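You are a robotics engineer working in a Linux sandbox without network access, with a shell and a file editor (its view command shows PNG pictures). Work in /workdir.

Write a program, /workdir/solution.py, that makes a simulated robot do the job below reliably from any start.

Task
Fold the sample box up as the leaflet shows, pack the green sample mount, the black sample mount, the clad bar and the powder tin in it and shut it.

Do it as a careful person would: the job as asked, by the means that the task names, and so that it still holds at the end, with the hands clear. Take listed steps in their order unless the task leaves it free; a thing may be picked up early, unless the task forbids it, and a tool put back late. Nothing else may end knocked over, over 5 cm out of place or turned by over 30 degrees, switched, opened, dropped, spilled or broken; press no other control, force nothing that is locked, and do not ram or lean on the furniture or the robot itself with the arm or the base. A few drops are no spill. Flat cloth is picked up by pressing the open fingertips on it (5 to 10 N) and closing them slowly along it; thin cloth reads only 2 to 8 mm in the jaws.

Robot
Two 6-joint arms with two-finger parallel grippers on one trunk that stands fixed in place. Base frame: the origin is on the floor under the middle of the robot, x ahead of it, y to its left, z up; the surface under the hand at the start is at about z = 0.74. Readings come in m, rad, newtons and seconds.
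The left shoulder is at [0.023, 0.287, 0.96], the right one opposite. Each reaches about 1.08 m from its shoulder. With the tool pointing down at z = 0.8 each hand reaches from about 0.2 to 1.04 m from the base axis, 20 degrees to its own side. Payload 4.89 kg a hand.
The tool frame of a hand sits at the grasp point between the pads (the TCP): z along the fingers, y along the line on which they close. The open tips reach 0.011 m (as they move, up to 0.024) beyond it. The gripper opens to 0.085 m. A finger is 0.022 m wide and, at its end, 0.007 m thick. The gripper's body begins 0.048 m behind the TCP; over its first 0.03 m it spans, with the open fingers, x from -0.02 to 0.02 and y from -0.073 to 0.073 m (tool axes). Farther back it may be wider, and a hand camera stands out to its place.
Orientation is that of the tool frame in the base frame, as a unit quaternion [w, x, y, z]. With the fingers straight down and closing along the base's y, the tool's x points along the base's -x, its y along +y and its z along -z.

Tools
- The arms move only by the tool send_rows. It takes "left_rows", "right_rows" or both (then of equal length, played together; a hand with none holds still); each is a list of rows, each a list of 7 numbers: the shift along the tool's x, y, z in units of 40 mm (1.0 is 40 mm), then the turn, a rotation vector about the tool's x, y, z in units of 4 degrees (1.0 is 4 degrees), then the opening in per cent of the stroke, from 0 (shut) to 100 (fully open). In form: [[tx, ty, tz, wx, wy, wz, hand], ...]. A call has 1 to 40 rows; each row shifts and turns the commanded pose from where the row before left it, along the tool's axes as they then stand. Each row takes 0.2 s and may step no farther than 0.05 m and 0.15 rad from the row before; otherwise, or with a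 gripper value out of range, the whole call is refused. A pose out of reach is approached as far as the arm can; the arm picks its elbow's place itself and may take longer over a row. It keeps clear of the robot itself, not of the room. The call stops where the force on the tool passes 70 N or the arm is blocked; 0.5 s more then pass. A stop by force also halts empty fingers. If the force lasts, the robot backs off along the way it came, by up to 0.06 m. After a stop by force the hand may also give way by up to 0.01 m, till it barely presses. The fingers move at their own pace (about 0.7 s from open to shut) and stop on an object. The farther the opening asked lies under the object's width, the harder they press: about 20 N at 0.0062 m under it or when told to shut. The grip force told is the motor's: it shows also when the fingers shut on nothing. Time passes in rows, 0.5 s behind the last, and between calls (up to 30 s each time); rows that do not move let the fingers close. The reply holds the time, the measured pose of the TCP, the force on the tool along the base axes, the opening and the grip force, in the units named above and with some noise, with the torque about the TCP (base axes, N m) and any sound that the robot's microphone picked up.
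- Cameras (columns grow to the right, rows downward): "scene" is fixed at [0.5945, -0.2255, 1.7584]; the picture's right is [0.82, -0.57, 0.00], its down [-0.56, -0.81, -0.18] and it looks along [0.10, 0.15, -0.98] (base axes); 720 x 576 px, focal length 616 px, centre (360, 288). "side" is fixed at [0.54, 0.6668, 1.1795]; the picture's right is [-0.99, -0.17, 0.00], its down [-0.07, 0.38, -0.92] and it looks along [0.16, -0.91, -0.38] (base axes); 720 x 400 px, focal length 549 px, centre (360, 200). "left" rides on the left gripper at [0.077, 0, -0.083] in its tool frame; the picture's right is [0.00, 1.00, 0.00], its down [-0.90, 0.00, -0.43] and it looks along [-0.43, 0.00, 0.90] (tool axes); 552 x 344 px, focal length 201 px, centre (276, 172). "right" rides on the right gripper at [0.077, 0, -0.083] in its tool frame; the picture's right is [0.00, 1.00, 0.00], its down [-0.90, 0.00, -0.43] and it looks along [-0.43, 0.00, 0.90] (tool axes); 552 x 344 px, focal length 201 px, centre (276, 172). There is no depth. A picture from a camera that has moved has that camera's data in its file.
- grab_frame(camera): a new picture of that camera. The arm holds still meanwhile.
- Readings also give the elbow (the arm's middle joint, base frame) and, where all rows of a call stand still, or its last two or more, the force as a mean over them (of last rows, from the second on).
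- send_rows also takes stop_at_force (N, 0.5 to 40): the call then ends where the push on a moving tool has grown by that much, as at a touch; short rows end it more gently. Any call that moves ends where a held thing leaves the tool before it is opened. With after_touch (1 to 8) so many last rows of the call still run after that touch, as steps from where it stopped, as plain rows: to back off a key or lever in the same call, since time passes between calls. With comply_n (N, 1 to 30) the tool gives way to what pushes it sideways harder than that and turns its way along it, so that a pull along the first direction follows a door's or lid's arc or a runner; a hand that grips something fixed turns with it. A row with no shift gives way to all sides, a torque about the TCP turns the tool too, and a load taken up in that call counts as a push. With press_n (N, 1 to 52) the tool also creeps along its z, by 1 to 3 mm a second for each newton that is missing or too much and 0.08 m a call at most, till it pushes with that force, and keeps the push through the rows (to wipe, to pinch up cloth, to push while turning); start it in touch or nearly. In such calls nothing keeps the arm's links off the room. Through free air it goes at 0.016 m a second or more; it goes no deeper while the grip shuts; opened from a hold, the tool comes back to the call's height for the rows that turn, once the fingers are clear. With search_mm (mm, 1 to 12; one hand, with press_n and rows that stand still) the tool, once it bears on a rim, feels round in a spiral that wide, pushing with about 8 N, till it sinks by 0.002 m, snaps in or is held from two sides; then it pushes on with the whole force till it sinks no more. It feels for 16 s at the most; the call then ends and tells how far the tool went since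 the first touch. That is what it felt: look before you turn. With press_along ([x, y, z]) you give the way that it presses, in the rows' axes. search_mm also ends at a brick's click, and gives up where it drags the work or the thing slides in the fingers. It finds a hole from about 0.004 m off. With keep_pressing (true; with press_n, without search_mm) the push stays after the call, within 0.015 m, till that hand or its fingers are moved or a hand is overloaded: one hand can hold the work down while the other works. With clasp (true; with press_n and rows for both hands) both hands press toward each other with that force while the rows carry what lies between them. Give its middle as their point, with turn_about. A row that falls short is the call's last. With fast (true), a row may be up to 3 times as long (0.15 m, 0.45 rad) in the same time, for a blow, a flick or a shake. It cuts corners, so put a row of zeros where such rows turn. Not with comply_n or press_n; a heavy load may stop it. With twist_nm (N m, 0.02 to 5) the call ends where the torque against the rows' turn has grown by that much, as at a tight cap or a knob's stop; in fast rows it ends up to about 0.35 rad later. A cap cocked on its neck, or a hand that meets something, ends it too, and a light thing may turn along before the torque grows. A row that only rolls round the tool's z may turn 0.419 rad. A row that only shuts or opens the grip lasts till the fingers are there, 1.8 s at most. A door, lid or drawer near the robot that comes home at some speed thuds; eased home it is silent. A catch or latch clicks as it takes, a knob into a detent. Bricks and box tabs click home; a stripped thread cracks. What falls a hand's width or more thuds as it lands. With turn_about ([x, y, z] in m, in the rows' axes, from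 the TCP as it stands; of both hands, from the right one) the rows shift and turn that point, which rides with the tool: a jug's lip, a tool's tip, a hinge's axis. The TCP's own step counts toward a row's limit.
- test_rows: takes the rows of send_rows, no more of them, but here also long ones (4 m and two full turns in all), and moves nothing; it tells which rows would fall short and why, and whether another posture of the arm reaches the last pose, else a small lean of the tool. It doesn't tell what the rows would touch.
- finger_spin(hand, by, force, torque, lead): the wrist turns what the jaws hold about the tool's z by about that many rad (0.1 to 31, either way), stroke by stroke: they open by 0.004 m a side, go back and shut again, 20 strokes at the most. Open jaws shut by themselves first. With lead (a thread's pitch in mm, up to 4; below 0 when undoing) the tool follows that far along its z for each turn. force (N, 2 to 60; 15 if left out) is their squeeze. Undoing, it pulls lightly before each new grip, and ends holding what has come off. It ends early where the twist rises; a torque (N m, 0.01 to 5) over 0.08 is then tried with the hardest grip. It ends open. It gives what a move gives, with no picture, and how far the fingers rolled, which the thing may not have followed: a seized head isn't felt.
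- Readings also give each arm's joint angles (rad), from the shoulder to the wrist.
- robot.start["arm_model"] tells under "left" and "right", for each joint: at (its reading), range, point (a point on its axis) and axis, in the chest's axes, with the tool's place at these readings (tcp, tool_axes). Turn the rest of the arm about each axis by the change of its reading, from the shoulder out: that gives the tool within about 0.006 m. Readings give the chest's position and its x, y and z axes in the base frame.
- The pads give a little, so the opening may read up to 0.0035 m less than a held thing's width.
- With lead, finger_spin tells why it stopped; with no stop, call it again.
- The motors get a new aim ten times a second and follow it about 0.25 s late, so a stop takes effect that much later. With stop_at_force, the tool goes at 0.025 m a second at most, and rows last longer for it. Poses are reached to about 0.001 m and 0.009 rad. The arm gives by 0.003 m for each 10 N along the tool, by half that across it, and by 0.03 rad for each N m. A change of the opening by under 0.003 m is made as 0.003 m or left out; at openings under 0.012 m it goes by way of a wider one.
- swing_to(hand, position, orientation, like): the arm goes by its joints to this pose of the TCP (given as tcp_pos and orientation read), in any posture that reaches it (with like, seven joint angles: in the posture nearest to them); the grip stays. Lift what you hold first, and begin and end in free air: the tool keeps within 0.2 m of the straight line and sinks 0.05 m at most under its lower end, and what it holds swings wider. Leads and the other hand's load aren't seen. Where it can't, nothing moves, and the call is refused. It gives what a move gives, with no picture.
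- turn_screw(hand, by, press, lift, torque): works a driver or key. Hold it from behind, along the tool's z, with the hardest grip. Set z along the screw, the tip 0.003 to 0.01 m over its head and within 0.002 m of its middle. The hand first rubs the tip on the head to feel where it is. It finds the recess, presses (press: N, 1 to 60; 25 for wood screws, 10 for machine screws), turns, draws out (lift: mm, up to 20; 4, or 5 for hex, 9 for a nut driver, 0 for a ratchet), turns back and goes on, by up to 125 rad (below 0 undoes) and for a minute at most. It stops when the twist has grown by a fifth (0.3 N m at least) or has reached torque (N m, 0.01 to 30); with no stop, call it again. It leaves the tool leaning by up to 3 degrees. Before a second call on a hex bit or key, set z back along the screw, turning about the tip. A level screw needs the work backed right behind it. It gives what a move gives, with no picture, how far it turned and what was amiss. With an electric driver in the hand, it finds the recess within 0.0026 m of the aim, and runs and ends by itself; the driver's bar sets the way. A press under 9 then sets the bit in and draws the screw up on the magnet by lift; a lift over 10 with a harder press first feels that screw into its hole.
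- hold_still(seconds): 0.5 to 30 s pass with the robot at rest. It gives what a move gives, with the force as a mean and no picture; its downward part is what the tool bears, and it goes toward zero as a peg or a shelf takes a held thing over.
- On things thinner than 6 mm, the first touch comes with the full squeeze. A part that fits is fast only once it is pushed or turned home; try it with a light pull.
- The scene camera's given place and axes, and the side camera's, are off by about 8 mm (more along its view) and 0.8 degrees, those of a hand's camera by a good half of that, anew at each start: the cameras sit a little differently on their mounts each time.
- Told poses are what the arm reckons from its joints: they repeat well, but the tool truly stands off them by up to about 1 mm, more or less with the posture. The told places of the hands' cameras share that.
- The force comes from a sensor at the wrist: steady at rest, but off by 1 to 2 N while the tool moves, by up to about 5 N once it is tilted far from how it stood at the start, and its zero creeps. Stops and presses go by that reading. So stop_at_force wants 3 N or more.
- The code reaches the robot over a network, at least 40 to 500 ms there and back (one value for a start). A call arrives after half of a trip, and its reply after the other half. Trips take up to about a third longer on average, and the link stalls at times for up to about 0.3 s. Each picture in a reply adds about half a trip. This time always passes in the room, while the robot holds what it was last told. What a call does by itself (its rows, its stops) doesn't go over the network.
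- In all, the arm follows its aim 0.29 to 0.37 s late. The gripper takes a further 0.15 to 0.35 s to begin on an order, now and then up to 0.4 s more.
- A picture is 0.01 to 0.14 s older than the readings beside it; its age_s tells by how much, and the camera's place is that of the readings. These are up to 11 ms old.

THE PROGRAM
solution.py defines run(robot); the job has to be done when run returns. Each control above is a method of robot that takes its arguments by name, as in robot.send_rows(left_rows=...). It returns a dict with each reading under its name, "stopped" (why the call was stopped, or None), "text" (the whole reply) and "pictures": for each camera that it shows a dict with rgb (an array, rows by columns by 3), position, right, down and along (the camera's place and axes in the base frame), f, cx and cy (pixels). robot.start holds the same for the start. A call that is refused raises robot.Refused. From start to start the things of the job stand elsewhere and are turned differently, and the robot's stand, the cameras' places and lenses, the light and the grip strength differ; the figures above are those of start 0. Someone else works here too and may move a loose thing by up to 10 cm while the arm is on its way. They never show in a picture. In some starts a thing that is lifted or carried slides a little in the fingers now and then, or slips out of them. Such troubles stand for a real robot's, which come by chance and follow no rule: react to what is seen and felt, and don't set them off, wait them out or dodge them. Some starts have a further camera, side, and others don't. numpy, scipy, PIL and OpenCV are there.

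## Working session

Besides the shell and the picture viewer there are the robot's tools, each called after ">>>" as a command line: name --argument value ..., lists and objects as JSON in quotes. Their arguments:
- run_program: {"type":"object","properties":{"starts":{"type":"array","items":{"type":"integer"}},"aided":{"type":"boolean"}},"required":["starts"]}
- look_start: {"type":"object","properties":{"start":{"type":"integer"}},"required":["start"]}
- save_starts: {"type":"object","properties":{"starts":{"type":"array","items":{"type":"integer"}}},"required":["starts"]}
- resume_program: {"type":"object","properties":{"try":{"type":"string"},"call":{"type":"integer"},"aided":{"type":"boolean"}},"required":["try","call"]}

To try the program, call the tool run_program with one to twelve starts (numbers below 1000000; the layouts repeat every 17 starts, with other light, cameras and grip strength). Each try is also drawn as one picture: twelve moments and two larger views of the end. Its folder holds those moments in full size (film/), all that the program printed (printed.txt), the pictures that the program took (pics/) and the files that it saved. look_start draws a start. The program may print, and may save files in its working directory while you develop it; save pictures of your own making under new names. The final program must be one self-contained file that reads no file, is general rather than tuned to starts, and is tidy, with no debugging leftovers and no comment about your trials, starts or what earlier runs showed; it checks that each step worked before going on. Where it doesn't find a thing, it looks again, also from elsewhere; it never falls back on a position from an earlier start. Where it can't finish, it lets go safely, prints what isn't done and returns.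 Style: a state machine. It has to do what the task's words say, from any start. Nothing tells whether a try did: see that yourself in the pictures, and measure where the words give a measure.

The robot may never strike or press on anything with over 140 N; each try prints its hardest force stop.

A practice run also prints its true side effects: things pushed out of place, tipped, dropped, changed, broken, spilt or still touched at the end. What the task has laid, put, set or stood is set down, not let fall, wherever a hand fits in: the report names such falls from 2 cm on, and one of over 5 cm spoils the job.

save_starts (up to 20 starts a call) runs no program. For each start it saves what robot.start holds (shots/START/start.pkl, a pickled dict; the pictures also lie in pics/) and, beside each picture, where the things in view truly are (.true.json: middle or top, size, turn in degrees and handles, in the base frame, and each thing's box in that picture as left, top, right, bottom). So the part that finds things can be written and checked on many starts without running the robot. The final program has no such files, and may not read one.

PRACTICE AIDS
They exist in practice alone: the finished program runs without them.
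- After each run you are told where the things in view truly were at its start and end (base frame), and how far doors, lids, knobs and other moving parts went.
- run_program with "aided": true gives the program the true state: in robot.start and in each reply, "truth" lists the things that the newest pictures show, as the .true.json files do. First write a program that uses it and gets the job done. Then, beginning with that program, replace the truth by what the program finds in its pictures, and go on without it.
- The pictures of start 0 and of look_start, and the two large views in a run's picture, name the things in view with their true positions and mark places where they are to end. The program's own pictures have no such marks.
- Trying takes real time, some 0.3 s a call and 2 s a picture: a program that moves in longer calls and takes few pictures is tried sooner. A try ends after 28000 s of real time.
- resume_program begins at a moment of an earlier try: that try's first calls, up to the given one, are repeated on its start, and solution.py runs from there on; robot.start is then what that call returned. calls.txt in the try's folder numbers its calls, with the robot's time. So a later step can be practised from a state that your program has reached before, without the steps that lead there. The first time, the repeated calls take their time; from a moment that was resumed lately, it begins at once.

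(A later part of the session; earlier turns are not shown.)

>>> run_program --starts '[20,22,23,24,27,29,31,33]' --aided true

```text
start 20: the program ran to its end; ended at 1001 s after 548 calls; force stops 0; side effects: none; picture: runs/043_start20/film.png
truly, at the start (base frame, m): sample box middle [0.736, -0.228, 0.741], turned -83.0 degrees; green sample mount middle [0.597, 0.034, 0.75], turned 178.0 degrees; sample box inside top [0.738, -0.228, 0.743], turned -83.0 degrees; black sample mount middle [0.647, -0.044, 0.75], turned -179.0 degrees; clad bar middle [0.672, -0.482, 0.749], turned -129.0 degrees; powder tin middle [0.882, -0.448, 0.752], turned 118.0 degrees; sample box right front ear middle [0.652, -0.35, 0.741], turned to 0.0 degrees (shut 90.0, open 0.0); outer cone middle [0.78, 0.215, 0.876], turned -90.0 degrees; sample box left front ear middle [0.626, -0.129, 0.741], turned to 0.0 degrees (shut 90.0, open 0.0); union nut middle [0.78, 0.215, 0.839], turned -90.0 degrees; sample box right side middle [0.749, -0.338, 0.741], turned to 0.0 degrees (shut 90.0, open 0.0); sample box left side middle [0.723, -0.118, 0.741], turned to 0.0 degrees (shut 90.0, open 0.0); sample box inner wall middle [0.596, -0.245, 0.741], turned to 0.0 degrees (shut 90.0, open 0.0); sample box wall top middle [0.618, -0.242, 0.741], turned to 0.0 degrees (shut 90.0, open 0.0); sample box front wall middle [0.641, -0.239, 0.741], turned to -0.0 degrees (shut 90.0, open 0.0); sample box left back ear middle [0.818, -0.107, 0.741], turned to 0.0 degrees (shut 90.0, open 0.0)
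truly, at the end (base frame, m): sample box middle [0.652, -0.178, 0.741], turned -85.0 degrees; green sample mount middle [0.597, 0.034, 0.75], turned 178.0 degrees; sample box inside top [0.654, -0.178, 0.743], turned -85.0 degrees; black sample mount middle [0.681, 0.025, 0.75], turned -179.0 degrees; clad bar middle [0.672, -0.482, 0.749], turned -129.0 degrees; powder tin middle [0.882, -0.448, 0.752], turned 118.0 degrees; sample box wall top middle [0.55, -0.188, 0.775], turned to 31.1 degrees (shut 90.0, open 0.0); sample box inner wall middle [0.567, -0.186, 0.787], turned to 72.2 degrees (shut 90.0, open 0.0); sample box right front ear middle [0.586, -0.252, 0.761], turned to 90.0 degrees (shut 90.0, open 0.0); sample box front wall middle [0.563, -0.187, 0.757], turned to 49.7 degrees (shut 90.0, open 0.0); sample box left front ear middle [0.573, -0.118, 0.762], turned to 90.1 degrees (shut 90.0, open 0.0); sample box right side middle [0.661, -0.27, 0.761], turned to 89.7 degrees (shut 90.0, open 0.0)
truly, parts that move: sample box right front ear turns from 90 (shut) to 0 (open) degrees: 0 at the start, -48.3 to 154.1 on the way, 90 at the end; sample box left front ear turns from 90 (shut) to 0 (open) degrees: 0 at the start, -40.2 to 160.8 on the way, 90.1 at the end; sample box right side turns from 90 (shut) to 0 (open) degrees: 0 at the start, 0 to 151.4 on the way, 89.7 at the end; sample box left side turns from 90 (shut) to 0 (open) degrees: 0 at the start, -0.1 to 149.3 on the way, 88.5 at the end; sample box inner wall turns from 90 (shut) to 0 (open) degrees: 0 at the start, -0.4 to 121.8 on the way, 72.2 at the end; sample box wall top turns from 90 (shut) to 0 (open) degrees: 0 at the start, -0.5 to 98.8 on the way, 31.1 at the end; sample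 box front wall turns from 90 (shut) to 0 (open) degrees: -0 at the start, -0.1 to 90.7 on the way, 49.7 at the end; sample box left back ear turns from 90 (shut) to 0 (open) degrees: 0 at the start, -40.2 to 156.6 on the way, 90.1 at the end
lock_front: the inner wall does not come round
lock_front: the inner wall does not come round
lock_front: the tabs did not click home
lock_front: the tabs did not click home
Gave up at 'lock_front'. Not done: folding the box, packing the green sample mount, packing the black sample mount, packing the clad bar, packing the powder tin, shutting the box.

start 22: the program ran to its end; ended at 947 s after 451 calls; force stops 0; side effects: none; picture: runs/043_start22/film.png
truly, at the start (base frame, m): sample box middle [0.685, -0.215, 0.742], turned -109.0 degrees; green sample mount middle [0.681, 0.153, 0.75], turned 27.0 degrees; sample box inside top [0.687, -0.215, 0.743], turned -109.0 degrees; black sample mount middle [0.825, -0.027, 0.75], turned -129.0 degrees; clad bar middle [0.57, -0.438, 0.749], turned 141.0 degrees; powder tin middle [0.808, -0.469, 0.752], turned 65.0 degrees; outer cone middle [0.73, 0.315, 0.876], turned -90.0 degrees; union nut middle [0.73, 0.315, 0.839], turned -90.0 degrees; sample box left front ear middle [0.629, -0.078, 0.742], turned to -0.0 degrees (shut 90.0, open 0.0); scrap tray middle [0.81, 0.16, 0.752], turned -90.0 degrees; sample box right front ear middle [0.557, -0.287, 0.742], turned to -0.0 degrees (shut 90.0, open 0.0); sample box left side middle [0.722, -0.11, 0.742], turned to -0.0 degrees (shut 90.0, open 0.0); sample box right side middle [0.649, -0.32, 0.742], turned to -0.0 degrees (shut 90.0, open 0.0); sample box inner wall middle [0.551, -0.168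, 0.742], turned to 0.0 degrees (shut 90.0, open 0.0); sample box wall top middle [0.573, -0.176, 0.742], turned to 0.0 degrees (shut 90.0, open 0.0); sample box front wall middle [0.594, -0.183, 0.742], turned to -0.0 degrees (shut 90.0, open 0.0)
truly, at the end (base frame, m): sample box middle [0.588, -0.142, 0.741], turned -89.0 degrees; green sample mount middle [0.563, -0.109, 0.753], turned 21.0 degrees; sample box inside top [0.59, -0.142, 0.743], turned -89.0 degrees; black sample mount middle [0.617, -0.107, 0.753], turned -126.0 degrees; clad bar middle [0.621, -0.174, 0.752], turned 91.0 degrees; powder tin middle [0.566, -0.172, 0.755], turned 59.0 degrees; sample box right front ear middle [0.515, -0.21, 0.761], turned to 89.5 degrees (shut 90.0, open 0.0); sample box wall top middle [0.514, -0.143, 0.78], turned to 93.0 degrees (shut 90.0, open 0.0); sample box front wall middle [0.511, -0.143, 0.761], turned to 89.2 degrees (shut 90.0, open 0.0); sample box inner wall middle [0.518, -0.143, 0.761], turned to 86.0 degrees (shut 90.0, open 0.0); sample box lid flap middle [0.523, -0.142, 0.758], turned to 94.3 degrees (shut 90.0, open 0.0); sample box right side middle [0.589, -0.233, 0.761], turned to 89.5 degrees (shut 90.0, open 0.0); sample box right lid wing middle [0.592, -0.229, 0.762], turned to 87.1 degrees (shut 90.0, open 0.0); sample box lid middle [0.592, -0.142, 0.777], turned to 92.1 degrees (shut 90.0, open 0.0); sample box left front ear middle [0.514, -0.075, 0.761], turned to 89.5 degrees (shut 90.0, open 0.0); outer cone middle [0.73, 0.315, 0.876], turned -90.0 degrees
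truly, parts that move: sample box left front ear turns from 90 (shut) to 0 (open) degrees: -0 at the start, -43.7 to 152.9 on the way, 89.5 at the end; sample box right front ear turns from 90 (shut) to 0 (open) degrees: -0 at the start, -44.6 to 153.3 on the way, 89.5 at the end; sample box left side turns from 90 (shut) to 0 (open) degrees: -0 at the start, -0.1 to 150.2 on the way, 89.4 at the end; sample box right side turns from 90 (shut) to 0 (open) degrees: -0 at the start, -0.1 to 150.4 on the way, 89.5 at the end; sample box inner wall turns from 90 (shut) to 0 (open) degrees: 0 at the start, -0.7 to 109.2 on the way, 86 at the end; sample box wall top turns from 90 (shut) to 0 (open) degrees: 0 at the start, -0.7 to 98.3 on the way, 93 at the end; sample box front wall turns from 90 (shut) to 0 (open) degrees: -0 at the start, -0 to 90.7 on the way, 89.2 at the end; sample box back wall turns from 90 (shut) to 0 (open) degrees: -0.1 at the start, -0.3 to 90.6 on the way, 90.6 at the end
pack green sample mount: the green sample mount is not between the fingers
The box is folded, packed and shut.

start 23: the program ran to its end; ended at 826 s after 393 calls; force stops 0; side effects: none; picture: runs/043_start23/film.png
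truly, at the start (base frame, m): sample box middle [0.663, -0.213, 0.741], turned -69.0 degrees; green sample mount middle [0.594, 0.042, 0.75], turned 85.0 degrees; sample box inside top [0.664, -0.212, 0.743], turned -69.0 degrees; black sample mount middle [0.682, 0.036, 0.75], turned -111.0 degrees; clad bar middle [0.732, -0.417, 0.749], turned 112.0 degrees; powder tin middle [0.63, -0.445, 0.752], turned 78.0 degrees; sample box left back ear middle [0.711, -0.075, 0.741], turned to 0.0 degrees (shut 90.0, open 0.0); outer cone middle [0.73, 0.265, 0.876], turned -90.0 degrees; sample box left side middle [0.622, -0.109, 0.741], turned to 0.0 degrees (shut 90.0, open 0.0); union nut middle [0.73, 0.265, 0.839], turned -90.0 degrees; sample box left lid wing middle [0.802, -0.049, 0.741], turned to 0.0 degrees (shut 90.0, open 0.0); scrap tray middle [0.81, 0.11, 0.752], turned -90.0 degrees; sample box inner wall middle [0.531, -0.265, 0.741], turned to 0.0 degrees (shut 90.0, open 0.0); sample box right front ear middle [0.613, -0.352, 0.741], turned to 0.0 degrees (shut 90.0, open 0.0); sample box wall top middle [0.552, -0.256, 0.741], turned to -0.0 degrees (shut 90.0, open 0.0); sample box left front ear middle [0.532, -0.145, 0.741], turned to 0.0 degrees (shut 90.0, open 0.0)
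truly, at the end (base frame, m): sample box middle [0.592, -0.15, 0.741], turned -83.0 degrees; green sample mount middle [0.563, -0.121, 0.753], turned 92.0 degrees; sample box inside top [0.593, -0.15, 0.743], turned -83.0 degrees; black sample mount middle [0.616, -0.113, 0.753], turned -103.0 degrees; clad bar middle [0.628, -0.179, 0.752], turned 97.0 degrees; powder tin middle [0.572, -0.186, 0.755], turned 86.0 degrees; sample box right front ear middle [0.527, -0.226, 0.761], turned to 89.5 degrees (shut 90.0, open 0.0); sample box wall top middle [0.519, -0.159, 0.78], turned to 89.3 degrees (shut 90.0, open 0.0); sample box front wall middle [0.515, -0.16, 0.761], turned to 89.2 degrees (shut 90.0, open 0.0); sample box inner wall middle [0.522, -0.159, 0.761], turned to 89.6 degrees (shut 90.0, open 0.0); sample box lid flap middle [0.527, -0.158, 0.758], turned to 94.6 degrees (shut 90.0, open 0.0); sample box right side middle [0.603, -0.241, 0.761], turned to 89.6 degrees (shut 90.0, open 0.0); sample box right lid wing middle [0.605, -0.237, 0.762], turned to 87.1 degrees (shut 90.0, open 0.0); sample box left front ear middle [0.51, -0.092, 0.761], turned to 89.5 degrees (shut 90.0, open 0.0); sample box lid middle [0.596, -0.149, 0.777], turned to 92.1 degrees (shut 90.0, open 0.0); outer cone middle [0.73, 0.265, 0.876], turned -90.0 degrees
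truly, parts that move: sample box left back ear turns from 90 (shut) to 0 (open) degrees: 0 at the start, -44.2 to 157.3 on the way, 90.8 at the end; sample box left side turns from 90 (shut) to 0 (open) degrees: 0 at the start, -0.1 to 150.3 on the way, 89.5 at the end; sample box left lid wing turns from 90 (shut) to 0 (open) degrees: 0 at the start, 0 to 111.6 on the way, 87.1 at the end; sample box inner wall turns from 90 (shut) to 0 (open) degrees: 0 at the start, -0.2 to 108.8 on the way, 89.6 at the end; sample box right front ear turns from 90 (shut) to 0 (open) degrees: 0 at the start, -46.8 to 153.7 on the way, 89.5 at the end; sample box wall top turns from 90 (shut) to 0 (open) degrees: -0 at the start, -0.5 to 98.8 on the way, 89.3 at the end; sample box left front ear turns from 90 (shut) to 0 (open) degrees: 0 at the start, -44.3 to 158.6 on the way, 89.5 at the end; sample box front wall turns from 90 (shut) to 0 (open) degrees: -0 at the start, -0 to 90.8 on the way, 89.2 at the end
The box is folded, packed and shut.

start 24: the program ran to its end; ended at 1205 s after 711 calls; force stops 0; side effects: none; picture: runs/043_start24/film.png
truly, at the start (base frame, m): sample box middle [0.62, -0.109, 0.741], turned -117.0 degrees; green sample mount middle [0.599, 0.182, 0.75], turned -162.0 degrees; sample box inside top [0.621, -0.109, 0.743], turned -117.0 degrees; black sample mount middle [0.584, 0.111, 0.75], turned -168.0 degrees; clad bar middle [0.468, -0.339, 0.749], turned 64.0 degrees; powder tin middle [0.492, -0.478, 0.752], turned -54.0 degrees; outer cone middle [0.63, 0.315, 0.876], turned -90.0 degrees; union nut middle [0.63, 0.315, 0.839], turned -90.0 degrees; scrap tray middle [0.71, 0.16, 0.752], turned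 -90.0 degrees; sample box left front ear middle [0.584, 0.035, 0.741], turned to 0.0 degrees (shut 90.0, open 0.0); sample box left side middle [0.671, -0.01, 0.741], turned to 0.0 degrees (shut 90.0, open 0.0); head leaflet middle [0.919, 0.315, 0.873], turned -90.0 degrees; sample box right back ear middle [0.654, -0.251, 0.741], turned to 0.0 degrees (shut 90.0, open 0.0); sample box right side middle [0.569, -0.207, 0.741], turned to 0.0 degrees (shut 90.0, open 0.0); sample box left back ear middle [0.755, -0.054, 0.741], turned to 0.0 degrees (shut 90.0, open 0.0); sample box front wall middle [0.534, -0.064, 0.741], turned to -0.0 degrees (shut 90.0, open 0.0)
truly, at the end (base frame, m): sample box middle [0.52, -0.146, 0.741], turned -95.0 degrees; green sample mount middle [0.599, 0.182, 0.75], turned -162.0 degrees; sample box inside top [0.522, -0.147, 0.743], turned -95.0 degrees; black sample mount middle [0.584, 0.111, 0.75], turned -168.0 degrees; clad bar middle [0.467, -0.37, 0.749], turned 63.0 degrees; powder tin middle [0.492, -0.478, 0.752], turned -54.0 degrees; sample box right front ear middle [0.441, -0.207, 0.761], turned to 89.5 degrees (shut 90.0, open 0.0); sample box right side middle [0.512, -0.238, 0.761], turned to 89.2 degrees (shut 90.0, open 0.0); outer cone middle [0.63, 0.315, 0.876], turned -90.0 degrees; sample box wall top middle [0.447, -0.14, 0.781], turned to 81.6 degrees (shut 90.0, open 0.0); union nut middle [0.63, 0.315, 0.839], turned -90.0 degrees; sample box front wall middle [0.444, -0.14, 0.761], turned to 89.3 degrees (shut 90.0, open 0.0); sample box inner wall middle [0.451, -0.14, 0.762], turned to 97.3 degrees (shut 90.0, open 0.0); burnt lens middle [0.6, 0.455, 0.748], turned -90.0 degrees; sample box right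 back ear middle [0.587, -0.222, 0.761], turned to 89.4 degrees (shut 90.0, open 0.0); sample box left front ear middle [0.453, -0.073, 0.761], turned to 89.5 degrees (shut 90.0, open 0.0)
truly, parts that move: sample box left front ear turns from 90 (shut) to 0 (open) degrees: 0 at the start, -44.1 to 146.2 on the way, 89.5 at the end; sample box left side turns from 90 (shut) to 0 (open) degrees: 0 at the start, 0 to 150.3 on the way, 89.1 at the end; sample box right back ear turns from 90 (shut) to 0 (open) degrees: 0 at the start, -46.2 to 153.1 on the way, 89.4 at the end; sample box right side turns from 90 (shut) to 0 (open) degrees: 0 at the start, -0.1 to 150.8 on the way, 89.2 at the end; sample box left back ear turns from 90 (shut) to 0 (open) degrees: 0 at the start, -44 to 154.8 on the way, 89.8 at the end; sample box front wall turns from 90 (shut) to 0 (open) degrees: -0 at the start, -0 to 90.7 on the way, 89.3 at the end; sample box right front ear turns from 90 (shut) to 0 (open) degrees: 0 at the start, -46.3 to 152.4 on the way, 89.5 at the end; sample box inner wall turns from 90 (shut) to 0 (open) degrees: 0 at the start, -0.4 to 134.2 on the way, 97.3 at the end
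Gave up at 'place pack green sample mount'. Not done: packing the green sample mount, packing the black sample mount, packing the clad bar, packing the powder tin, shutting the box.

start 27: the program ran to its end; ended at 876 s after 418 calls; force stops 0; side effects: none; picture: runs/043_start27/film.png
truly, at the start (base frame, m): sample box middle [0.613, -0.225, 0.742], turned -64.0 degrees; green sample mount middle [0.466, -0.064, 0.75], turned 173.0 degrees; sample box inside top [0.615, -0.225, 0.743], turned -64.0 degrees; black sample mount middle [0.576, -0.031, 0.75], turned -170.0 degrees; clad bar middle [0.467, -0.442, 0.749], turned 25.0 degrees; powder tin middle [0.61, -0.454, 0.752], turned 139.0 degrees; sample box left side middle [0.564, -0.126, 0.742], turned to -0.0 degrees (shut 90.0, open 0.0); outer cone middle [0.63, 0.215, 0.876], turned -90.0 degrees; sample box left back ear middle [0.65, -0.084, 0.742], turned to 0.0 degrees (shut 90.0, open 0.0); union nut middle [0.63, 0.215, 0.839], turned -90.0 degrees; sample box left front ear middle [0.477, -0.169, 0.742], turned to -0.0 degrees (shut 90.0, open 0.0); scrap tray middle [0.71, 0.06, 0.752], turned -90.0 degrees; sample box left lid wing middle [0.739, -0.051, 0.741], turned to 0.0 degrees (shut 90.0, open 0.0); sample box back wall middle [0.7, -0.183, 0.742], turned to -0.1 degrees (shut 90.0, open 0.0); sample box right front ear middle [0.574, -0.368, 0.742], turned to -0.0 degrees (shut 90.0, open 0.0); sample box front wall middle [0.527, -0.268, 0.742], turned to -0.0 degrees (shut 90.0, open 0.0)
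truly, at the end (base frame, m): sample box middle [0.507, -0.179, 0.741], turned -86.0 degrees; green sample mount middle [0.48, -0.147, 0.753], turned 174.0 degrees; sample box inside top [0.509, -0.179, 0.743], turned -86.0 degrees; black sample mount middle [0.534, -0.143, 0.753], turned -166.0 degrees; clad bar middle [0.541, -0.211, 0.752], turned 93.0 degrees; powder tin middle [0.486, -0.213, 0.755], turned 144.0 degrees; sample box right front ear middle [0.439, -0.251, 0.761], turned to 89.5 degrees (shut 90.0, open 0.0); sample box wall top middle [0.434, -0.184, 0.78], turned to 90.2 degrees (shut 90.0, open 0.0); sample box front wall middle [0.431, -0.184, 0.761], turned to 89.2 degrees (shut 90.0, open 0.0); sample box inner wall middle [0.438, -0.183, 0.761], turned to 88.8 degrees (shut 90.0, open 0.0); sample box right side middle [0.514, -0.27, 0.761], turned to 89.6 degrees (shut 90.0, open 0.0); sample box lid flap middle [0.443, -0.183, 0.758], turned to 94.3 degrees (shut 90.0, open 0.0); sample box right lid wing middle [0.516, -0.266, 0.762], turned to 87.1 degrees (shut 90.0, open 0.0); sample box lid middle [0.512, -0.178, 0.777], turned to 92.1 degrees (shut 90.0, open 0.0); sample box left front ear middle [0.43, -0.116, 0.761], turned to 89.5 degrees (shut 90.0, open 0.0); burnt lens middle [0.6, 0.355, 0.748], turned -90.0 degrees
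truly, parts that move: sample box left side turns from 90 (shut) to 0 (open) degrees: -0 at the start, -0 to 149.9 on the way, 89.3 at the end; sample box left back ear turns from 90 (shut) to 0 (open) degrees: 0 at the start, -42.5 to 157.4 on the way, 90.9 at the end; sample box left front ear turns from 90 (shut) to 0 (open) degrees: -0 at the start, -42.6 to 159.2 on the way, 89.5 at the end; sample box left lid wing turns from 90 (shut) to 0 (open) degrees: 0 at the start, 0 to 112.2 on the way, 87.1 at the end; sample box back wall turns from 90 (shut) to 0 (open) degrees: -0.1 at the start, -0.4 to 45.3 on the way, 45 at the end; sample box right front ear turns from 90 (shut) to 0 (open) degrees: -0 at the start, -50.8 to 153.1 on the way, 89.5 at the end; sample box front wall turns from 90 (shut) to 0 (open) degrees: -0 at the start, -0 to 90.7 on the way, 89.2 at the end; sample box inner wall turns from 90 (shut) to 0 (open) degrees: 0 at the start, -0.3 to 108.7 on the way, 88.8 at the end
The box is folded, packed and shut.

start 29: the program ran to its end; ended at 833 s after 396 calls; force stops 0; side effects: none; picture: runs/043_start29/film.png
truly, at the start (base frame, m): sample box middle [0.562, -0.19, 0.741], turned -65.0 degrees; green sample mount middle [0.535, 0.058, 0.75], turned -35.0 degrees; sample box inside top [0.563, -0.189, 0.743], turned -65.0 degrees; black sample mount middle [0.605, 0.087, 0.75], turned -111.0 degrees; clad bar middle [0.659, -0.488, 0.749], turned -155.0 degrees; powder tin middle [0.581, -0.407, 0.752], turned 88.0 degrees; sample box left back ear middle [0.601, -0.049, 0.741], turned to 0.0 degrees (shut 90.0, open 0.0); sample box left side middle [0.514, -0.089, 0.741], turned to 0.0 degrees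 (shut 90.0, open 0.0); sample box right front ear middle [0.521, -0.332, 0.741], turned to 0.0 degrees (shut 90.0, open 0.0); sample box inner wall middle [0.434, -0.25, 0.741], turned to 0.0 degrees (shut 90.0, open 0.0); outer cone middle [0.63, 0.265, 0.876], turned -90.0 degrees; sample box left lid wing middle [0.69, -0.017, 0.741], turned to 0.0 degrees (shut 90.0, open 0.0); sample box wall top middle [0.454, -0.241, 0.741], turned to -0.0 degrees (shut 90.0, open 0.0); union nut middle [0.63, 0.265, 0.839], turned -90.0 degrees; sample box front wall middle [0.475, -0.231, 0.741], turned to -0.0 degrees (shut 90.0, open 0.0); scrap tray middle [0.71, 0.11, 0.752], turned -90.0 degrees
truly, at the end (base frame, m): sample box middle [0.521, -0.155, 0.741], turned -81.0 degrees; green sample mount middle [0.489, -0.125, 0.753], turned -26.0 degrees; sample box inside top [0.523, -0.154, 0.743], turned -81.0 degrees; black sample mount middle [0.544, -0.117, 0.753], turned -102.0 degrees; clad bar middle [0.557, -0.185, 0.752], turned -81.0 degrees; powder tin middle [0.504, -0.19, 0.755], turned 97.0 degrees; sample box right front ear middle [0.459, -0.232, 0.761], turned to 89.5 degrees (shut 90.0, open 0.0); sample box wall top middle [0.448, -0.166, 0.78], turned to 90.3 degrees (shut 90.0, open 0.0); sample box front wall middle [0.445, -0.166, 0.761], turned to 89.2 degrees (shut 90.0, open 0.0); sample box inner wall middle [0.452, -0.165, 0.761], turned to 88.6 degrees (shut 90.0, open 0.0); sample box lid flap middle [0.457, -0.164, 0.759], turned to 94.5 degrees (shut 90.0, open 0.0); sample box right side middle [0.535, -0.245, 0.761], turned to 89.4 degrees (shut 90.0, open 0.0); sample box right lid wing middle [0.537, -0.241, 0.763], turned to 87.1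 degrees (shut 90.0, open 0.0); outer cone middle [0.63, 0.265, 0.876], turned -90.0 degrees; union nut middle [0.63, 0.265, 0.839], turned -90.0 degrees; burnt lens middle [0.6, 0.405, 0.748], turned -90.0 degrees
truly, parts that move: sample box left back ear turns from 90 (shut) to 0 (open) degrees: 0 at the start, -52.3 to 157.3 on the way, 91.2 at the end; sample box left side turns from 90 (shut) to 0 (open) degrees: 0 at the start, 0 to 152.5 on the way, 89.9 at the end; sample box right front ear turns from 90 (shut) to 0 (open) degrees: 0 at the start, -42.3 to 154.5 on the way, 89.5 at the end; sample box inner wall turns from 90 (shut) to 0 (open) degrees: 0 at the start, -0.1 to 109.5 on the way, 88.6 at the end; sample box left lid wing turns from 90 (shut) to 0 (open) degrees: 0 at the start, 0 to 110.9 on the way, 87.2 at the end; sample box wall top turns from 90 (shut) to 0 (open) degrees: -0 at the start, -0.2 to 98.5 on the way, 90.3 at the end; sample box front wall turns from 90 (shut) to 0 (open) degrees: -0 at the start, -0 to 90.7 on the way, 89.2 at the end; sample box left front ear turns from 90 (shut) to 0 (open) degrees: 0 at the start, -52.3 to 158.4 on the way, 89.5 at the end
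The box is folded, packed and shut.

start 31: the program ran to its end; ended at 901 s after 440 calls; force stops 0; side effects: none; picture: runs/043_start31/film.png
truly, at the start (base frame, m): sample box middle [0.666, -0.234, 0.741], turned -119.0 degrees; green sample mount middle [0.661, 0.084, 0.75], turned 90.0 degrees; sample box inside top [0.667, -0.235, 0.743], turned -119.0 degrees; black sample mount middle [0.604, -0.013, 0.75], turned 51.0 degrees; clad bar middle [0.574, -0.554, 0.749], turned -12.0 degrees; powder tin middle [0.663, -0.428, 0.752], turned -103.0 degrees; sample box left front ear middle [0.635, -0.09, 0.741], turned to 0.0 degrees (shut 90.0, open 0.0); outer cone middle [0.68, 0.265, 0.876], turned -90.0 degrees; scrap tray middle [0.76, 0.11, 0.752], turned -90.0 degrees; sample box left side middle [0.72, -0.137, 0.741], turned to 0.0 degrees (shut 90.0, open 0.0); union nut middle [0.68, 0.265, 0.839], turned -90.0 degrees; sample box inner wall middle [0.542, -0.165, 0.741], turned to 0.0 degrees (shut 90.0, open 0.0); sample box wall top middle [0.562, -0.176, 0.741], turned to 0.0 degrees (shut 90.0, open 0.0); sample box front wall middle [0.582, -0.187, 0.741], turned to -0.0 degrees (shut 90.0, open 0.0); sample box right front ear middle [0.527, -0.283, 0.741], turned to 0.0 degrees (shut 90.0, open 0.0); sample box right side middle [0.611, -0.331, 0.741], turned to 0.0 degrees (shut 90.0, open 0.0)
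truly, at the end (base frame, m): sample box middle [0.567, -0.138, 0.741], turned -91.0 degrees; green sample mount middle [0.542, -0.103, 0.753], turned 88.0 degrees; sample box inside top [0.569, -0.138, 0.743], turned -91.0 degrees; black sample mount middle [0.596, -0.104, 0.753], turned 60.0 degrees; clad bar middle [0.598, -0.17, 0.752], turned -91.0 degrees; powder tin middle [0.545, -0.168, 0.755], turned -104.0 degrees; sample box right front ear middle [0.492, -0.204, 0.761], turned to 89.5 degrees (shut 90.0, open 0.0); sample box wall top middle [0.493, -0.137, 0.78], turned to 91.2 degrees (shut 90.0, open 0.0); sample box front wall middle [0.49, -0.136, 0.761], turned to 89.2 degrees (shut 90.0, open 0.0); sample box right side middle [0.565, -0.229, 0.761], turned to 89.5 degrees (shut 90.0, open 0.0); sample box right lid wing middle [0.568, -0.226, 0.763], turned to 87.1 degrees (shut 90.0, open 0.0); sample box inner wall middle [0.497, -0.137, 0.761], turned to 87.7 degrees (shut 90.0, open 0.0); sample box lid flap middle [0.502, -0.137, 0.759], turned to 95.1 degrees (shut 90.0, open 0.0); outer cone middle [0.68, 0.265, 0.876], turned -90.0 degrees; union nut middle [0.68, 0.265, 0.839], turned -90.0 degrees; sample box lid middle [0.571, -0.138, 0.777], turned to 91.8 degrees (shut 90.0, open 0.0)
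truly, parts that move: sample box left front ear turns from 90 (shut) to 0 (open) degrees: 0 at the start, -38.2 to 154.4 on the way, 89.5 at the end; sample box left side turns from 90 (shut) to 0 (open) degrees: 0 at the start, 0 to 148.8 on the way, 89.2 at the end; sample box inner wall turns from 90 (shut) to 0 (open) degrees: 0 at the start, -0.5 to 108.6 on the way, 87.7 at the end; sample box wall top turns from 90 (shut) to 0 (open) degrees: 0 at the start, -0.1 to 98.4 on the way, 91.2 at the end; sample box front wall turns from 90 (shut) to 0 (open) degrees: -0 at the start, -0 to 90.7 on the way, 89.2 at the end; sample box right front ear turns from 90 (shut) to 0 (open) degrees: 0 at the start, -45.9 to 152.7 on the way, 89.5 at the end; sample box right side turns from 90 (shut) to 0 (open) degrees: 0 at the start, -0.1 to 150.7 on the way, 89.5 at the end; sample box back wall turns from 90 (shut) to 0 (open) degrees: -0 at the start, -0.4 to 44.8 on the way, 44.5 at the end
park black sample mount: the black sample mount slipped out of the fingers
The box is folded, packed and shut.

start 33: the program ran to its end; ended at 911 s after 455 calls; force stops 0; side effects: none; picture: runs/043_start33/film.png
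truly, at the start (base frame, m): sample box middle [0.736, -0.145, 0.742], turned -63.0 degrees; green sample mount middle [0.562, 0.043, 0.75], turned -142.0 degrees; sample box inside top [0.737, -0.144, 0.743], turned -63.0 degrees; black sample mount middle [0.679, 0.062, 0.75], turned 71.0 degrees; clad bar middle [0.722, -0.374, 0.749], turned -3.0 degrees; powder tin middle [0.616, -0.359, 0.752], turned 1.0 degrees; outer cone middle [0.73, 0.315, 0.876], turned -90.0 degrees; union nut middle [0.73, 0.315, 0.839], turned -90.0 degrees; scrap tray middle [0.81, 0.16, 0.752], turned -90.0 degrees; sample box left back ear middle [0.771, -0.003, 0.742], turned to 0.0 degrees (shut 90.0, open 0.0); sample box left side middle [0.686, -0.045, 0.742], turned to -0.0 degrees (shut 90.0, open 0.0); sample box left front ear middle [0.599, -0.09, 0.742], turned to -0.0 degrees (shut 90.0, open 0.0); sample box left lid wing middle [0.86, 0.031, 0.741], turned to 0.0 degrees (shut 90.0, open 0.0); burnt lens middle [0.7, 0.455, 0.748], turned -90.0 degrees; sample box inner wall middle [0.609, -0.208, 0.742], turned to 0.0 degrees (shut 90.0, open 0.0); sample box right front ear middle [0.699, -0.288, 0.742], turned to -0.0 degrees (shut 90.0, open 0.0)
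truly, at the end (base frame, m): sample box middle [0.595, -0.144, 0.741], turned -83.0 degrees; green sample mount middle [0.565, -0.114, 0.753], turned -135.0 degrees; sample box inside top [0.597, -0.144, 0.743], turned -83.0 degrees; black sample mount middle [0.62, -0.107, 0.753], turned 94.0 degrees; clad bar middle [0.63, -0.172, 0.752], turned -83.0 degrees; powder tin middle [0.576, -0.178, 0.755], turned 8.0 degrees; sample box right front ear middle [0.531, -0.22, 0.761], turned to 89.5 degrees (shut 90.0, open 0.0); sample box wall top middle [0.522, -0.153, 0.78], turned to 89.6 degrees (shut 90.0, open 0.0); sample box front wall middle [0.519, -0.154, 0.761], turned to 89.2 degrees (shut 90.0, open 0.0); sample box inner wall middle [0.526, -0.153, 0.761], turned to 89.4 degrees (shut 90.0, open 0.0); sample box lid flap middle [0.531, -0.152, 0.759], turned to 94.6 degrees (shut 90.0, open 0.0); sample box right side middle [0.607, -0.235, 0.761], turned to 89.3 degrees (shut 90.0, open 0.0); sample box right lid wing middle [0.609, -0.231, 0.762], turned to 87.1 degrees (shut 90.0, open 0.0); sample box left front ear middle [0.514, -0.086, 0.761], turned to 89.5 degrees (shut 90.0, open 0.0); sample box lid middle [0.6, -0.143, 0.777], turned to 92.0 degrees (shut 90.0, open 0.0); outer cone middle [0.73, 0.315, 0.876], turned -90.0 degrees
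truly, parts that move: sample box left back ear turns from 90 (shut) to 0 (open) degrees: 0 at the start, -31.3 to 154.7 on the way, 90.4 at the end; sample box left side turns from 90 (shut) to 0 (open) degrees: -0 at the start, -0 to 147.3 on the way, 89.3 at the end; sample box left front ear turns from 90 (shut) to 0 (open) degrees: -0 at the start, -31.3 to 153.4 on the way, 89.5 at the end; sample box left lid wing turns from 90 (shut) to 0 (open) degrees: 0 at the start, 0 to 112.2 on the way, 87.1 at the end; sample box inner wall turns from 90 (shut) to 0 (open) degrees: 0 at the start, -0.7 to 109.1 on the way, 89.4 at the end; sample box right front ear turns from 90 (shut) to 0 (open) degrees: -0 at the start, -47.1 to 152.5 on the way, 89.5 at the end; sample box wall top turns from 90 (shut) to 0 (open) degrees: 0 at the start, -0.5 to 98.3 on the way, 89.6 at the end; sample box right side turns from 90 (shut) to 0 (open) degrees: -0 at the start, -0 to 151.1 on the way, 89.3 at the end
pack black sample mount: the black sample mount slipped out of the fingers
The box is folded, packed and shut.
```

```bash
cd /workdir && awk '/next \(.lock_front/{f=1} f{print}' runs/043_start20/log.txt | sed 's/|l F\[[^]]*\]//; s/stopped in row//; s/(right hand): the held thing left the tool.*comma/LOSS/' | cut -c1-140 | head -64
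```

```text
== after #181 next ('lock_front',) box [ 642.7 -186.6    6.3] cpu 41 true iw:28 wt:57 rfe:89 fw:52 rs:90 rbe:90 ls:88 lbe:90 lfe:89
#182 418s   |r [-97.7  0.5 96.5] e[-0.3 0.6 0.5] F[-1 -1 0] o63.3 
   look#185 match 0.77 doubt 0.10 moved [0.1 0.2] -0.0 miss [-1.2  0.6] 0.2
#186 422s   |r [-83.7  0.  43.3] e[0.8 -0. -0.6] F[-1 0 0] o63.3 
#187 423s   |r [-67.  0. 43.] e[0.5 -0.1 -0.9] F[-2 -1 0] o63.3 fw:58
#188 425s   |r [-53.5  0.2 43.7] e[-0.6 0.1 -0.6] F[-5 -1 1] o63.7 fw:80
#189 426s   |r [-59.4  0.1 40.5] e[0.2 0. -0.5] F[-3 -1 1] o47.1 fw:84
#190 428s   |r [-59.8  0.  34.3] e[-0.2 -0. -0.7] F[-2 -1 0] o41.2 iw:30 wt:69
#191 430s   |r [-61.1  0.2 27.6] e[-0.  0.1 -0.7] F[-3 -1 0] o42.3 iw:36 wt:50 fw:82
#192 431s   |r [-63.3  0.3 26.9] e[0.4 0.2 5.8] F[-6 -2 16] o40.7 iw:55 wt:36
#193 432s   |r [-66.6  0.3 26.1] e[0.1 0.2 8.6] F[-8 -2 22] o40.7 iw:57 wt:40 fw:76
#194 434s   |r [-70.7  0.4 24.5] e[-1.4 0.2 8.7] F[-11  0 25] o40.5 wt:46 fw:69
#195 436s   |r [-75.6  0.5 22.2] e[-2.2 0.3 6.7] F[-14 -2 22] o39.6 iw:65 fw:62
#196 437s   |r [-75.3  0.4 22.5] e[-1.9 0.3 5.5] F[-13 -2 18] o39.6 
#197 438s   |r [-75.5  0.5 22.3] e[-2.2 0.3 3.9] F[-10 -2 14] o39.1 iw:69 wt:43
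#198 439s   |r [-74.3 -0.  22.9] e[-1. -0.1 3. ] F[-8 -2 10] o39.1 iw:71 wt:38 fw:64
#199 440s   |r [-73.7 -0.1 23.2] e[-0.5 -0.1 1.8] F[-7 -1 7] o38.9 iw:73 wt:36
#200 442s   |r [-73.9 -0.  23.3] e[-0.7 -0.1 0.4] F[-4 -1 4] o38.9 iw:75 wt:33
#201 443s   |r [-73.5  0.1 23.5] e[-0.4 0.1 -0.8] F[-4 -1 1] o38.4 wt:31 fw:66
#202 444s   |r [-73.2  0.2 23.9] e[-0.1 0.1 -1.9] F[-2 -1 0] o38.4 iw:78 wt:28
#203 446s   |r [-71.9  0.3 24.8] e[1.1 0.2 -2.5] F[2 2 -8] o38.0 iw:80 wt:25 fw:68
#204 448s   |r [-72.  0.4 25.7] e[1.  0.3 -3.1] F[2 2 -8] o38.0 iw:82 wt:22
#205 450s   |r [-72.7  0.1 24.5] e[0.2 -0. -4.3] F[-1 -1 0] o38.0 
#206 452s   |r [-61.1  0.2 28.6] e[0.1 0.2 0.6] F[-2 -1 0] o39.6 iw:64 fw:84
#207 454s   |r [-62.7  0.2 27.6] e[0.9 0.1 6.8] F[-5 0 12] o38.0 iw:78 wt:11
#208 456s   |r [-65.9  0.2 27.2] e[0.9 0.1 10. ] F[-7 -3 18] o38.0 iw:80 wt:14 fw:78
#209 457s   |r [-68.2  0.2 26.4] e[1.1 0.1 10.9] F[-8 -3 22] o38.0 iw:82 wt:16 fw:75
#210 459s   |r [-73.2  0.1 24.5] e[0.1 -0.  9.2] F[-9 0 19] o38.0 wt:24 fw:67
#211 460s   |r [-73.4  0.1 24.5] e[-0.1 0.  7.7] F[-8 -1 16] o38.0 
#212 461s   |r [-73.3  0.2 24.5] e[0. 0. 6.2] F[-7 -1 10] o38.0 
#213 462s   |r [-73.  0.1 24.7] e[0.2 -0.  4.9] F[-5 -1 7] o38.0 
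#214 463s   |r [-72.7  0.2 24.9] e[0.5 0.1 3.6] F[-5 -1 5] o38.0 
#215 465s   |r [-72.  0.2 25.3] e[1.1 0.1 2.5] F[-2 -1 0] o38.0 wt:22
#216 467s   |r [-73.  0.1 24.7] e[0.2 -0.  0.5] F[-2 -1 0] o37.5 
#217 468s   |r [-72.6  0.1 24.8] e[0.5 0.1 -0.9] F[-1 -1 0] o37.5 
#218 469s   |r [-71.9  0.2 25.5] e[1.2 0.2 -1.7] F[0 0 -1] o37.5 
#219 470s   |r [-72.3  0.2 25.4] e[0.7 0.1 -3.3] F[3 -1 -5] o37.5 
#220 472s   |r [-72.5  0.1 24.8] e[0.5 0.1 -3.9] F[-2 -1 0] o37.5 
#221 474s   |r [-61.1  0.2 28.3] e[0. 0.2 0.3] F[-3 -1 1] o40.0 iw:61 wt:25 fw:82
#222 476s   |r [-63.2  0.2 27.6] e[0.5 0.1 6.8] F[-5 -2 16] o38.0 iw:78 wt:12
#223 478s   |r [-66.  0.2 26.9] e[0.6 0.1 9.8] F[-8 -2 24] o37.5 iw:82 fw:78
#224 479s   |r [-69.3  0.3 26. ] e[-0.1 0.2 10.5] F[-10 -3 25] o38.0 wt:18 fw:73
#225 481s   |r [-74.2  0.2 23.9] e[-0.9 0.1 8.6] F[-11 -3 22] o38.0 wt:26 fw:65
#226 482s   |r [-74.  0.2 24. ] e[-0.8 0.1 7.2] F[-11 -2 19] o38.0 
#227 483s   |r [-73.9  0.2 24. ] e[-0.7 0.1 5.7] F[-10 -3 17] o38.0 
#228 484s   |r [-73.4  0.3 24.2] e[-0.3 0.2 4.4] F[-7 -3 11] o38.0 
#229 485s   |r [-73.4  0.3 24.3] e[-0.3 0.2 3. ] F[-6 -1 8] o38.0 
#230 486s   |r [-73.  0.3 24.5] e[0. 0.2 1.7] F[-4 -1 3] o38.0 wt:24
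#231 488s   |r [-72.7  0.2 24.9] e[0.3 0.2 0.6] F[-3 -1 1] o38.0 fw:67
#232 489s   |r [-72.5  0.3 24.9] e[0.4 0.2 -0.8] F[-1 -1 -1] o37.5 wt:22
#233 491s   |r [-72.1  0.3 25.2] e[0.8 0.2 -2. ] F[3 -1 -6] o37.5 
#234 492s   |r [-71.7  0.3 25.3] e[1.2 0.3 -3.4] F[2 2 -8] o37.5 
#235 494s   |r [-71.8  0.3 25.2] e[1.1 0.2 -3.5] F[-1 -1 0] o37.5 
#236 495s   |r [-60.8  0.3 29.6] e[0.3 0.2 1.6] F[-4 0 1] o39.6 iw:60 wt:25 fw:83
#237 497s   |r [-63.  0.3 28.8] e[0.7 0.2 8. ] F[-5 -2 17] o38.0 iw:77 wt:10
#238 499s   |r [-65.7 -0.  28.5] e[1.1 -0.1 11.4] F[-7 -3 24] o37.5 iw:80 wt:12 fw:78
#239 500s   |r [-69.1  0.3 27.2] e[0.2 0.2 11.8] F[-10 -1 25] o37.5 wt:17 fw:73
#240 502s   |r [-74.  0.3 25.1] e[-0.7 0.2 9.9] F[-11 -2 22] o37.5 wt:25 fw:65
#241 503s   |r [-73.7  0.2 25.2] e[-0.4 0.2 8.5] F[-11 -1 19] o37.5 
#242 504s   |r [-74.  0.3 25.1] e[-0.7 0.2 6.9] F[-8 -1 14] o37.5 
#243 505s   |r [-73.4  0.2 25.4] e[-0.2 0.1 5.7] F[-6 -1 10] o37.5 
#244 506s   |r [-73.4  0.2 25.4] e[-0.2 0.1 4.2] F[-6 -1 8] o37.5 
#245 507s   |r [-73.  0.4 25.6] e[0.2 0.3 2.9] F[-4 -1 3] o37.5 
#246 508s   |r [-72.3  0.1 26.2] e[0.8 0. 2. ] F[-2 -1 0] o37.5 wt:23 fw:67
```

```bash
cd /workdir && grep '^==' runs/043_start24/log.txt | cut -c1-110 | awk 'NR>5' | head -22;  awk '/next \(.place., .pack/{f=1} f{print}' runs/043_start24/log.txt | cut -c1-170 | head -16
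```

```text
== after #74 next ('place', 'crease', 'right side') box [ 537.7 -145.3   -2.7] cpu 14 true 
== after #90 next ('place', 'crease', 'right side') box [ 536.8 -145.6   -2.5] cpu 15 true 
== after #106 next ('place', 'crease', 'right side') box [ 536.4 -146.1   -2.2] cpu 16 true 
== after #122 next ('place', 'crease', 'right side') box [ 536.6 -146.1   -2.1] cpu 17 true 
== after #138 next ('place', 'crease', 'right side') box [ 536.2 -146.8   -2. ] cpu 19 true 
== after #154 next ('crease', 'right side') box [ 535.4 -146.4   -2. ] cpu 20 true 
== after #184 next ('crease', 'left side') box [ 535.6 -145.8   -2.2] cpu 26 true rfe:-22 rs:89 rbe:-22 lbe:1
== after #215 next ('turn_ears', 'left') box [ 534.1 -146.2   -1.9] cpu 31 true rfe:-22 rs:89 rbe:-22 ls:88 lb
== after #234 next ('place', 'turn_ears', 'right') box [ 537.7 -146.    -4. ] cpu 37 true rfe:-22 rs:89 rbe:-2
== after #249 next ('turn_ears', 'right') box [ 527.5 -146.7   -3.8] cpu 38 true rfe:-22 rs:89 rbe:-22 ls:89 l
== after #277 next ('roll_front',) box [ 527.7 -145.8   -3.8] cpu 44 true rfe:89 rs:89 rbe:89 ls:89 lbe:90 lfe
== after #292 next ('lock_front',) box [ 528.8 -146.    -3.6] cpu 49 true rfe:89 rs:89 rbe:89 iw:28 wt:57 fw:5
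== after #363 next ('place', 'crease', 'right wing') box [ 528.6 -144.7   -4.1] cpu 52 true rfe:90 rs:89 rbe:8
== after #378 next ('crease', 'right wing') box [ 523.5 -145.9   -3.6] cpu 53 true rfe:90 rs:89 rbe:89 iw:97 w
== after #407 next ('crease', 'flap') box [ 523.8 -145.9   -3.3] cpu 56 true rfe:90 rs:89 rbe:89 iw:97 wt:82 f
== after #428 next ('place', 'crease', 'left wing') box [ 522.5 -143.7   -4.2] cpu 59 true rfe:90 rs:89 rbe:89
== after #443 next ('place', 'crease', 'left wing') box [ 522.2 -144.2   -4.1] cpu 60 true rfe:90 rs:89 rbe:89
== after #457 next ('crease', 'left wing') box [ 521.7 -145.    -4. ] cpu 62 true rfe:90 rs:89 rbe:89 iw:97 wt
== after #485 next ('raise_back',) box [ 521.1 -145.7   -3.6] cpu 64 true rfe:90 rs:89 rbe:89 iw:97 wt:82 fw:8
== after #510 next ('place', 'pack', 'green sample mount') box [ 518.3 -144.4   -4.8] cpu 66 true rfe:90 rs:89
== after #525 next ('place', 'pack', 'green sample mount') box [ 518.8 -144.9   -4.8] cpu 70 true rfe:90 rs:89
== after #539 next ('place', 'pack', 'green sample mount') box [ 519.1 -145.1   -4.8] cpu 73 true rfe:90 rs:89
== after #510 next ('place', 'pack', 'green sample mount') box [ 518.3 -144.4   -4.8] cpu 66 true rfe:90 rs:89 rbe:89 iw:97 wt:82 bw:45 fw:89 ls:89 lbe:90 lfe:90 rw:65 lw
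#511 890s  |l [12.5 200.4 189.3] e[-0.9 0.8 -1.7] F[1 -1 -1] o0.0 |r [47.9 -199.6 190.8] e[1.3 -0.3 -0.2] F[0 0 0] o0.0 
#512 894s  |l [16.9 1.7 56.7] e[-2.9 1.6 -3.2] F[2 -1 -1] o0.0 
#513 895s  |l [20.1 0.6 59.3] e[0.1 0.5 -0.7] F[1 -1 -2] o0.0 
   look#515 match 0.76 doubt 0.09 moved [ 0.  -0.8] 0.0 miss [-0.7 -0.2] 0.2 bw 45/45
#516 897s  |l [20.9 0.3 39.5] e[0.9 0.3 -0.5] F[3 0 -2] o0.0 
#517 899s s |l [20.8 0.4 10.4] e[0.8 0.4 -0.6] F[1 0 -1] o0.0 
#518 900s s |l [20.8 0.1 5. ] e[0.8 0.1 6. ] F[2 -1 0] o0.0 stopped in row 4 (left hand): the force on the tool changed by as much 
#519 905s  |l [24.2 -0.5 4.9] e[-0.2 0.1 4.7] F[0 3 7] o0.0 
#520 906s  |l [20.9 0.4 12.6] e[-0.4 0.3 0.4] F[2 0 -2] o0.0 
#521 909s  |l [39.9 200.3 191.4] e[-1.2 0.6 1. ] F[1 0 -1] o0.0 |r [19.8 -200.1 190.5] e[1. -0.5 0.1] F[0 1 0] o0.0 
   look#525 match 0.73 doubt 0.12 moved [-0.2  0.8] -0.1 miss [-0.2  0.1] 0.2 bw 45/45
== after #525 next ('place', 'pack', 'green sample mount') box [ 518.8 -144.9   -4.8] cpu 70 true rfe:90 rs:89 rbe:89 iw:97 wt:82 bw:45 fw:89 ls:89 lbe:90 lfe:90 rw:65 lw
#526 913s  |l [12.2 199.5 191.4] e[-1.  0.3 0.8] F[1 0 -1] o0.0 |r [47.9 -199.5 190.3] e[1.1 -0.3 -0.3] F[0 1 0] o0.0 
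#527 917s  |l [19.6 0.4 61. ] e[-0.5 0.4 1. ] F[2 -1 -1] o0.0 
   look#529 match 0.77 doubt 0.09 moved [ 0.3 -1.2] 0.1 miss [ 0.1 -1.1] 0.3 bw 45/45
```

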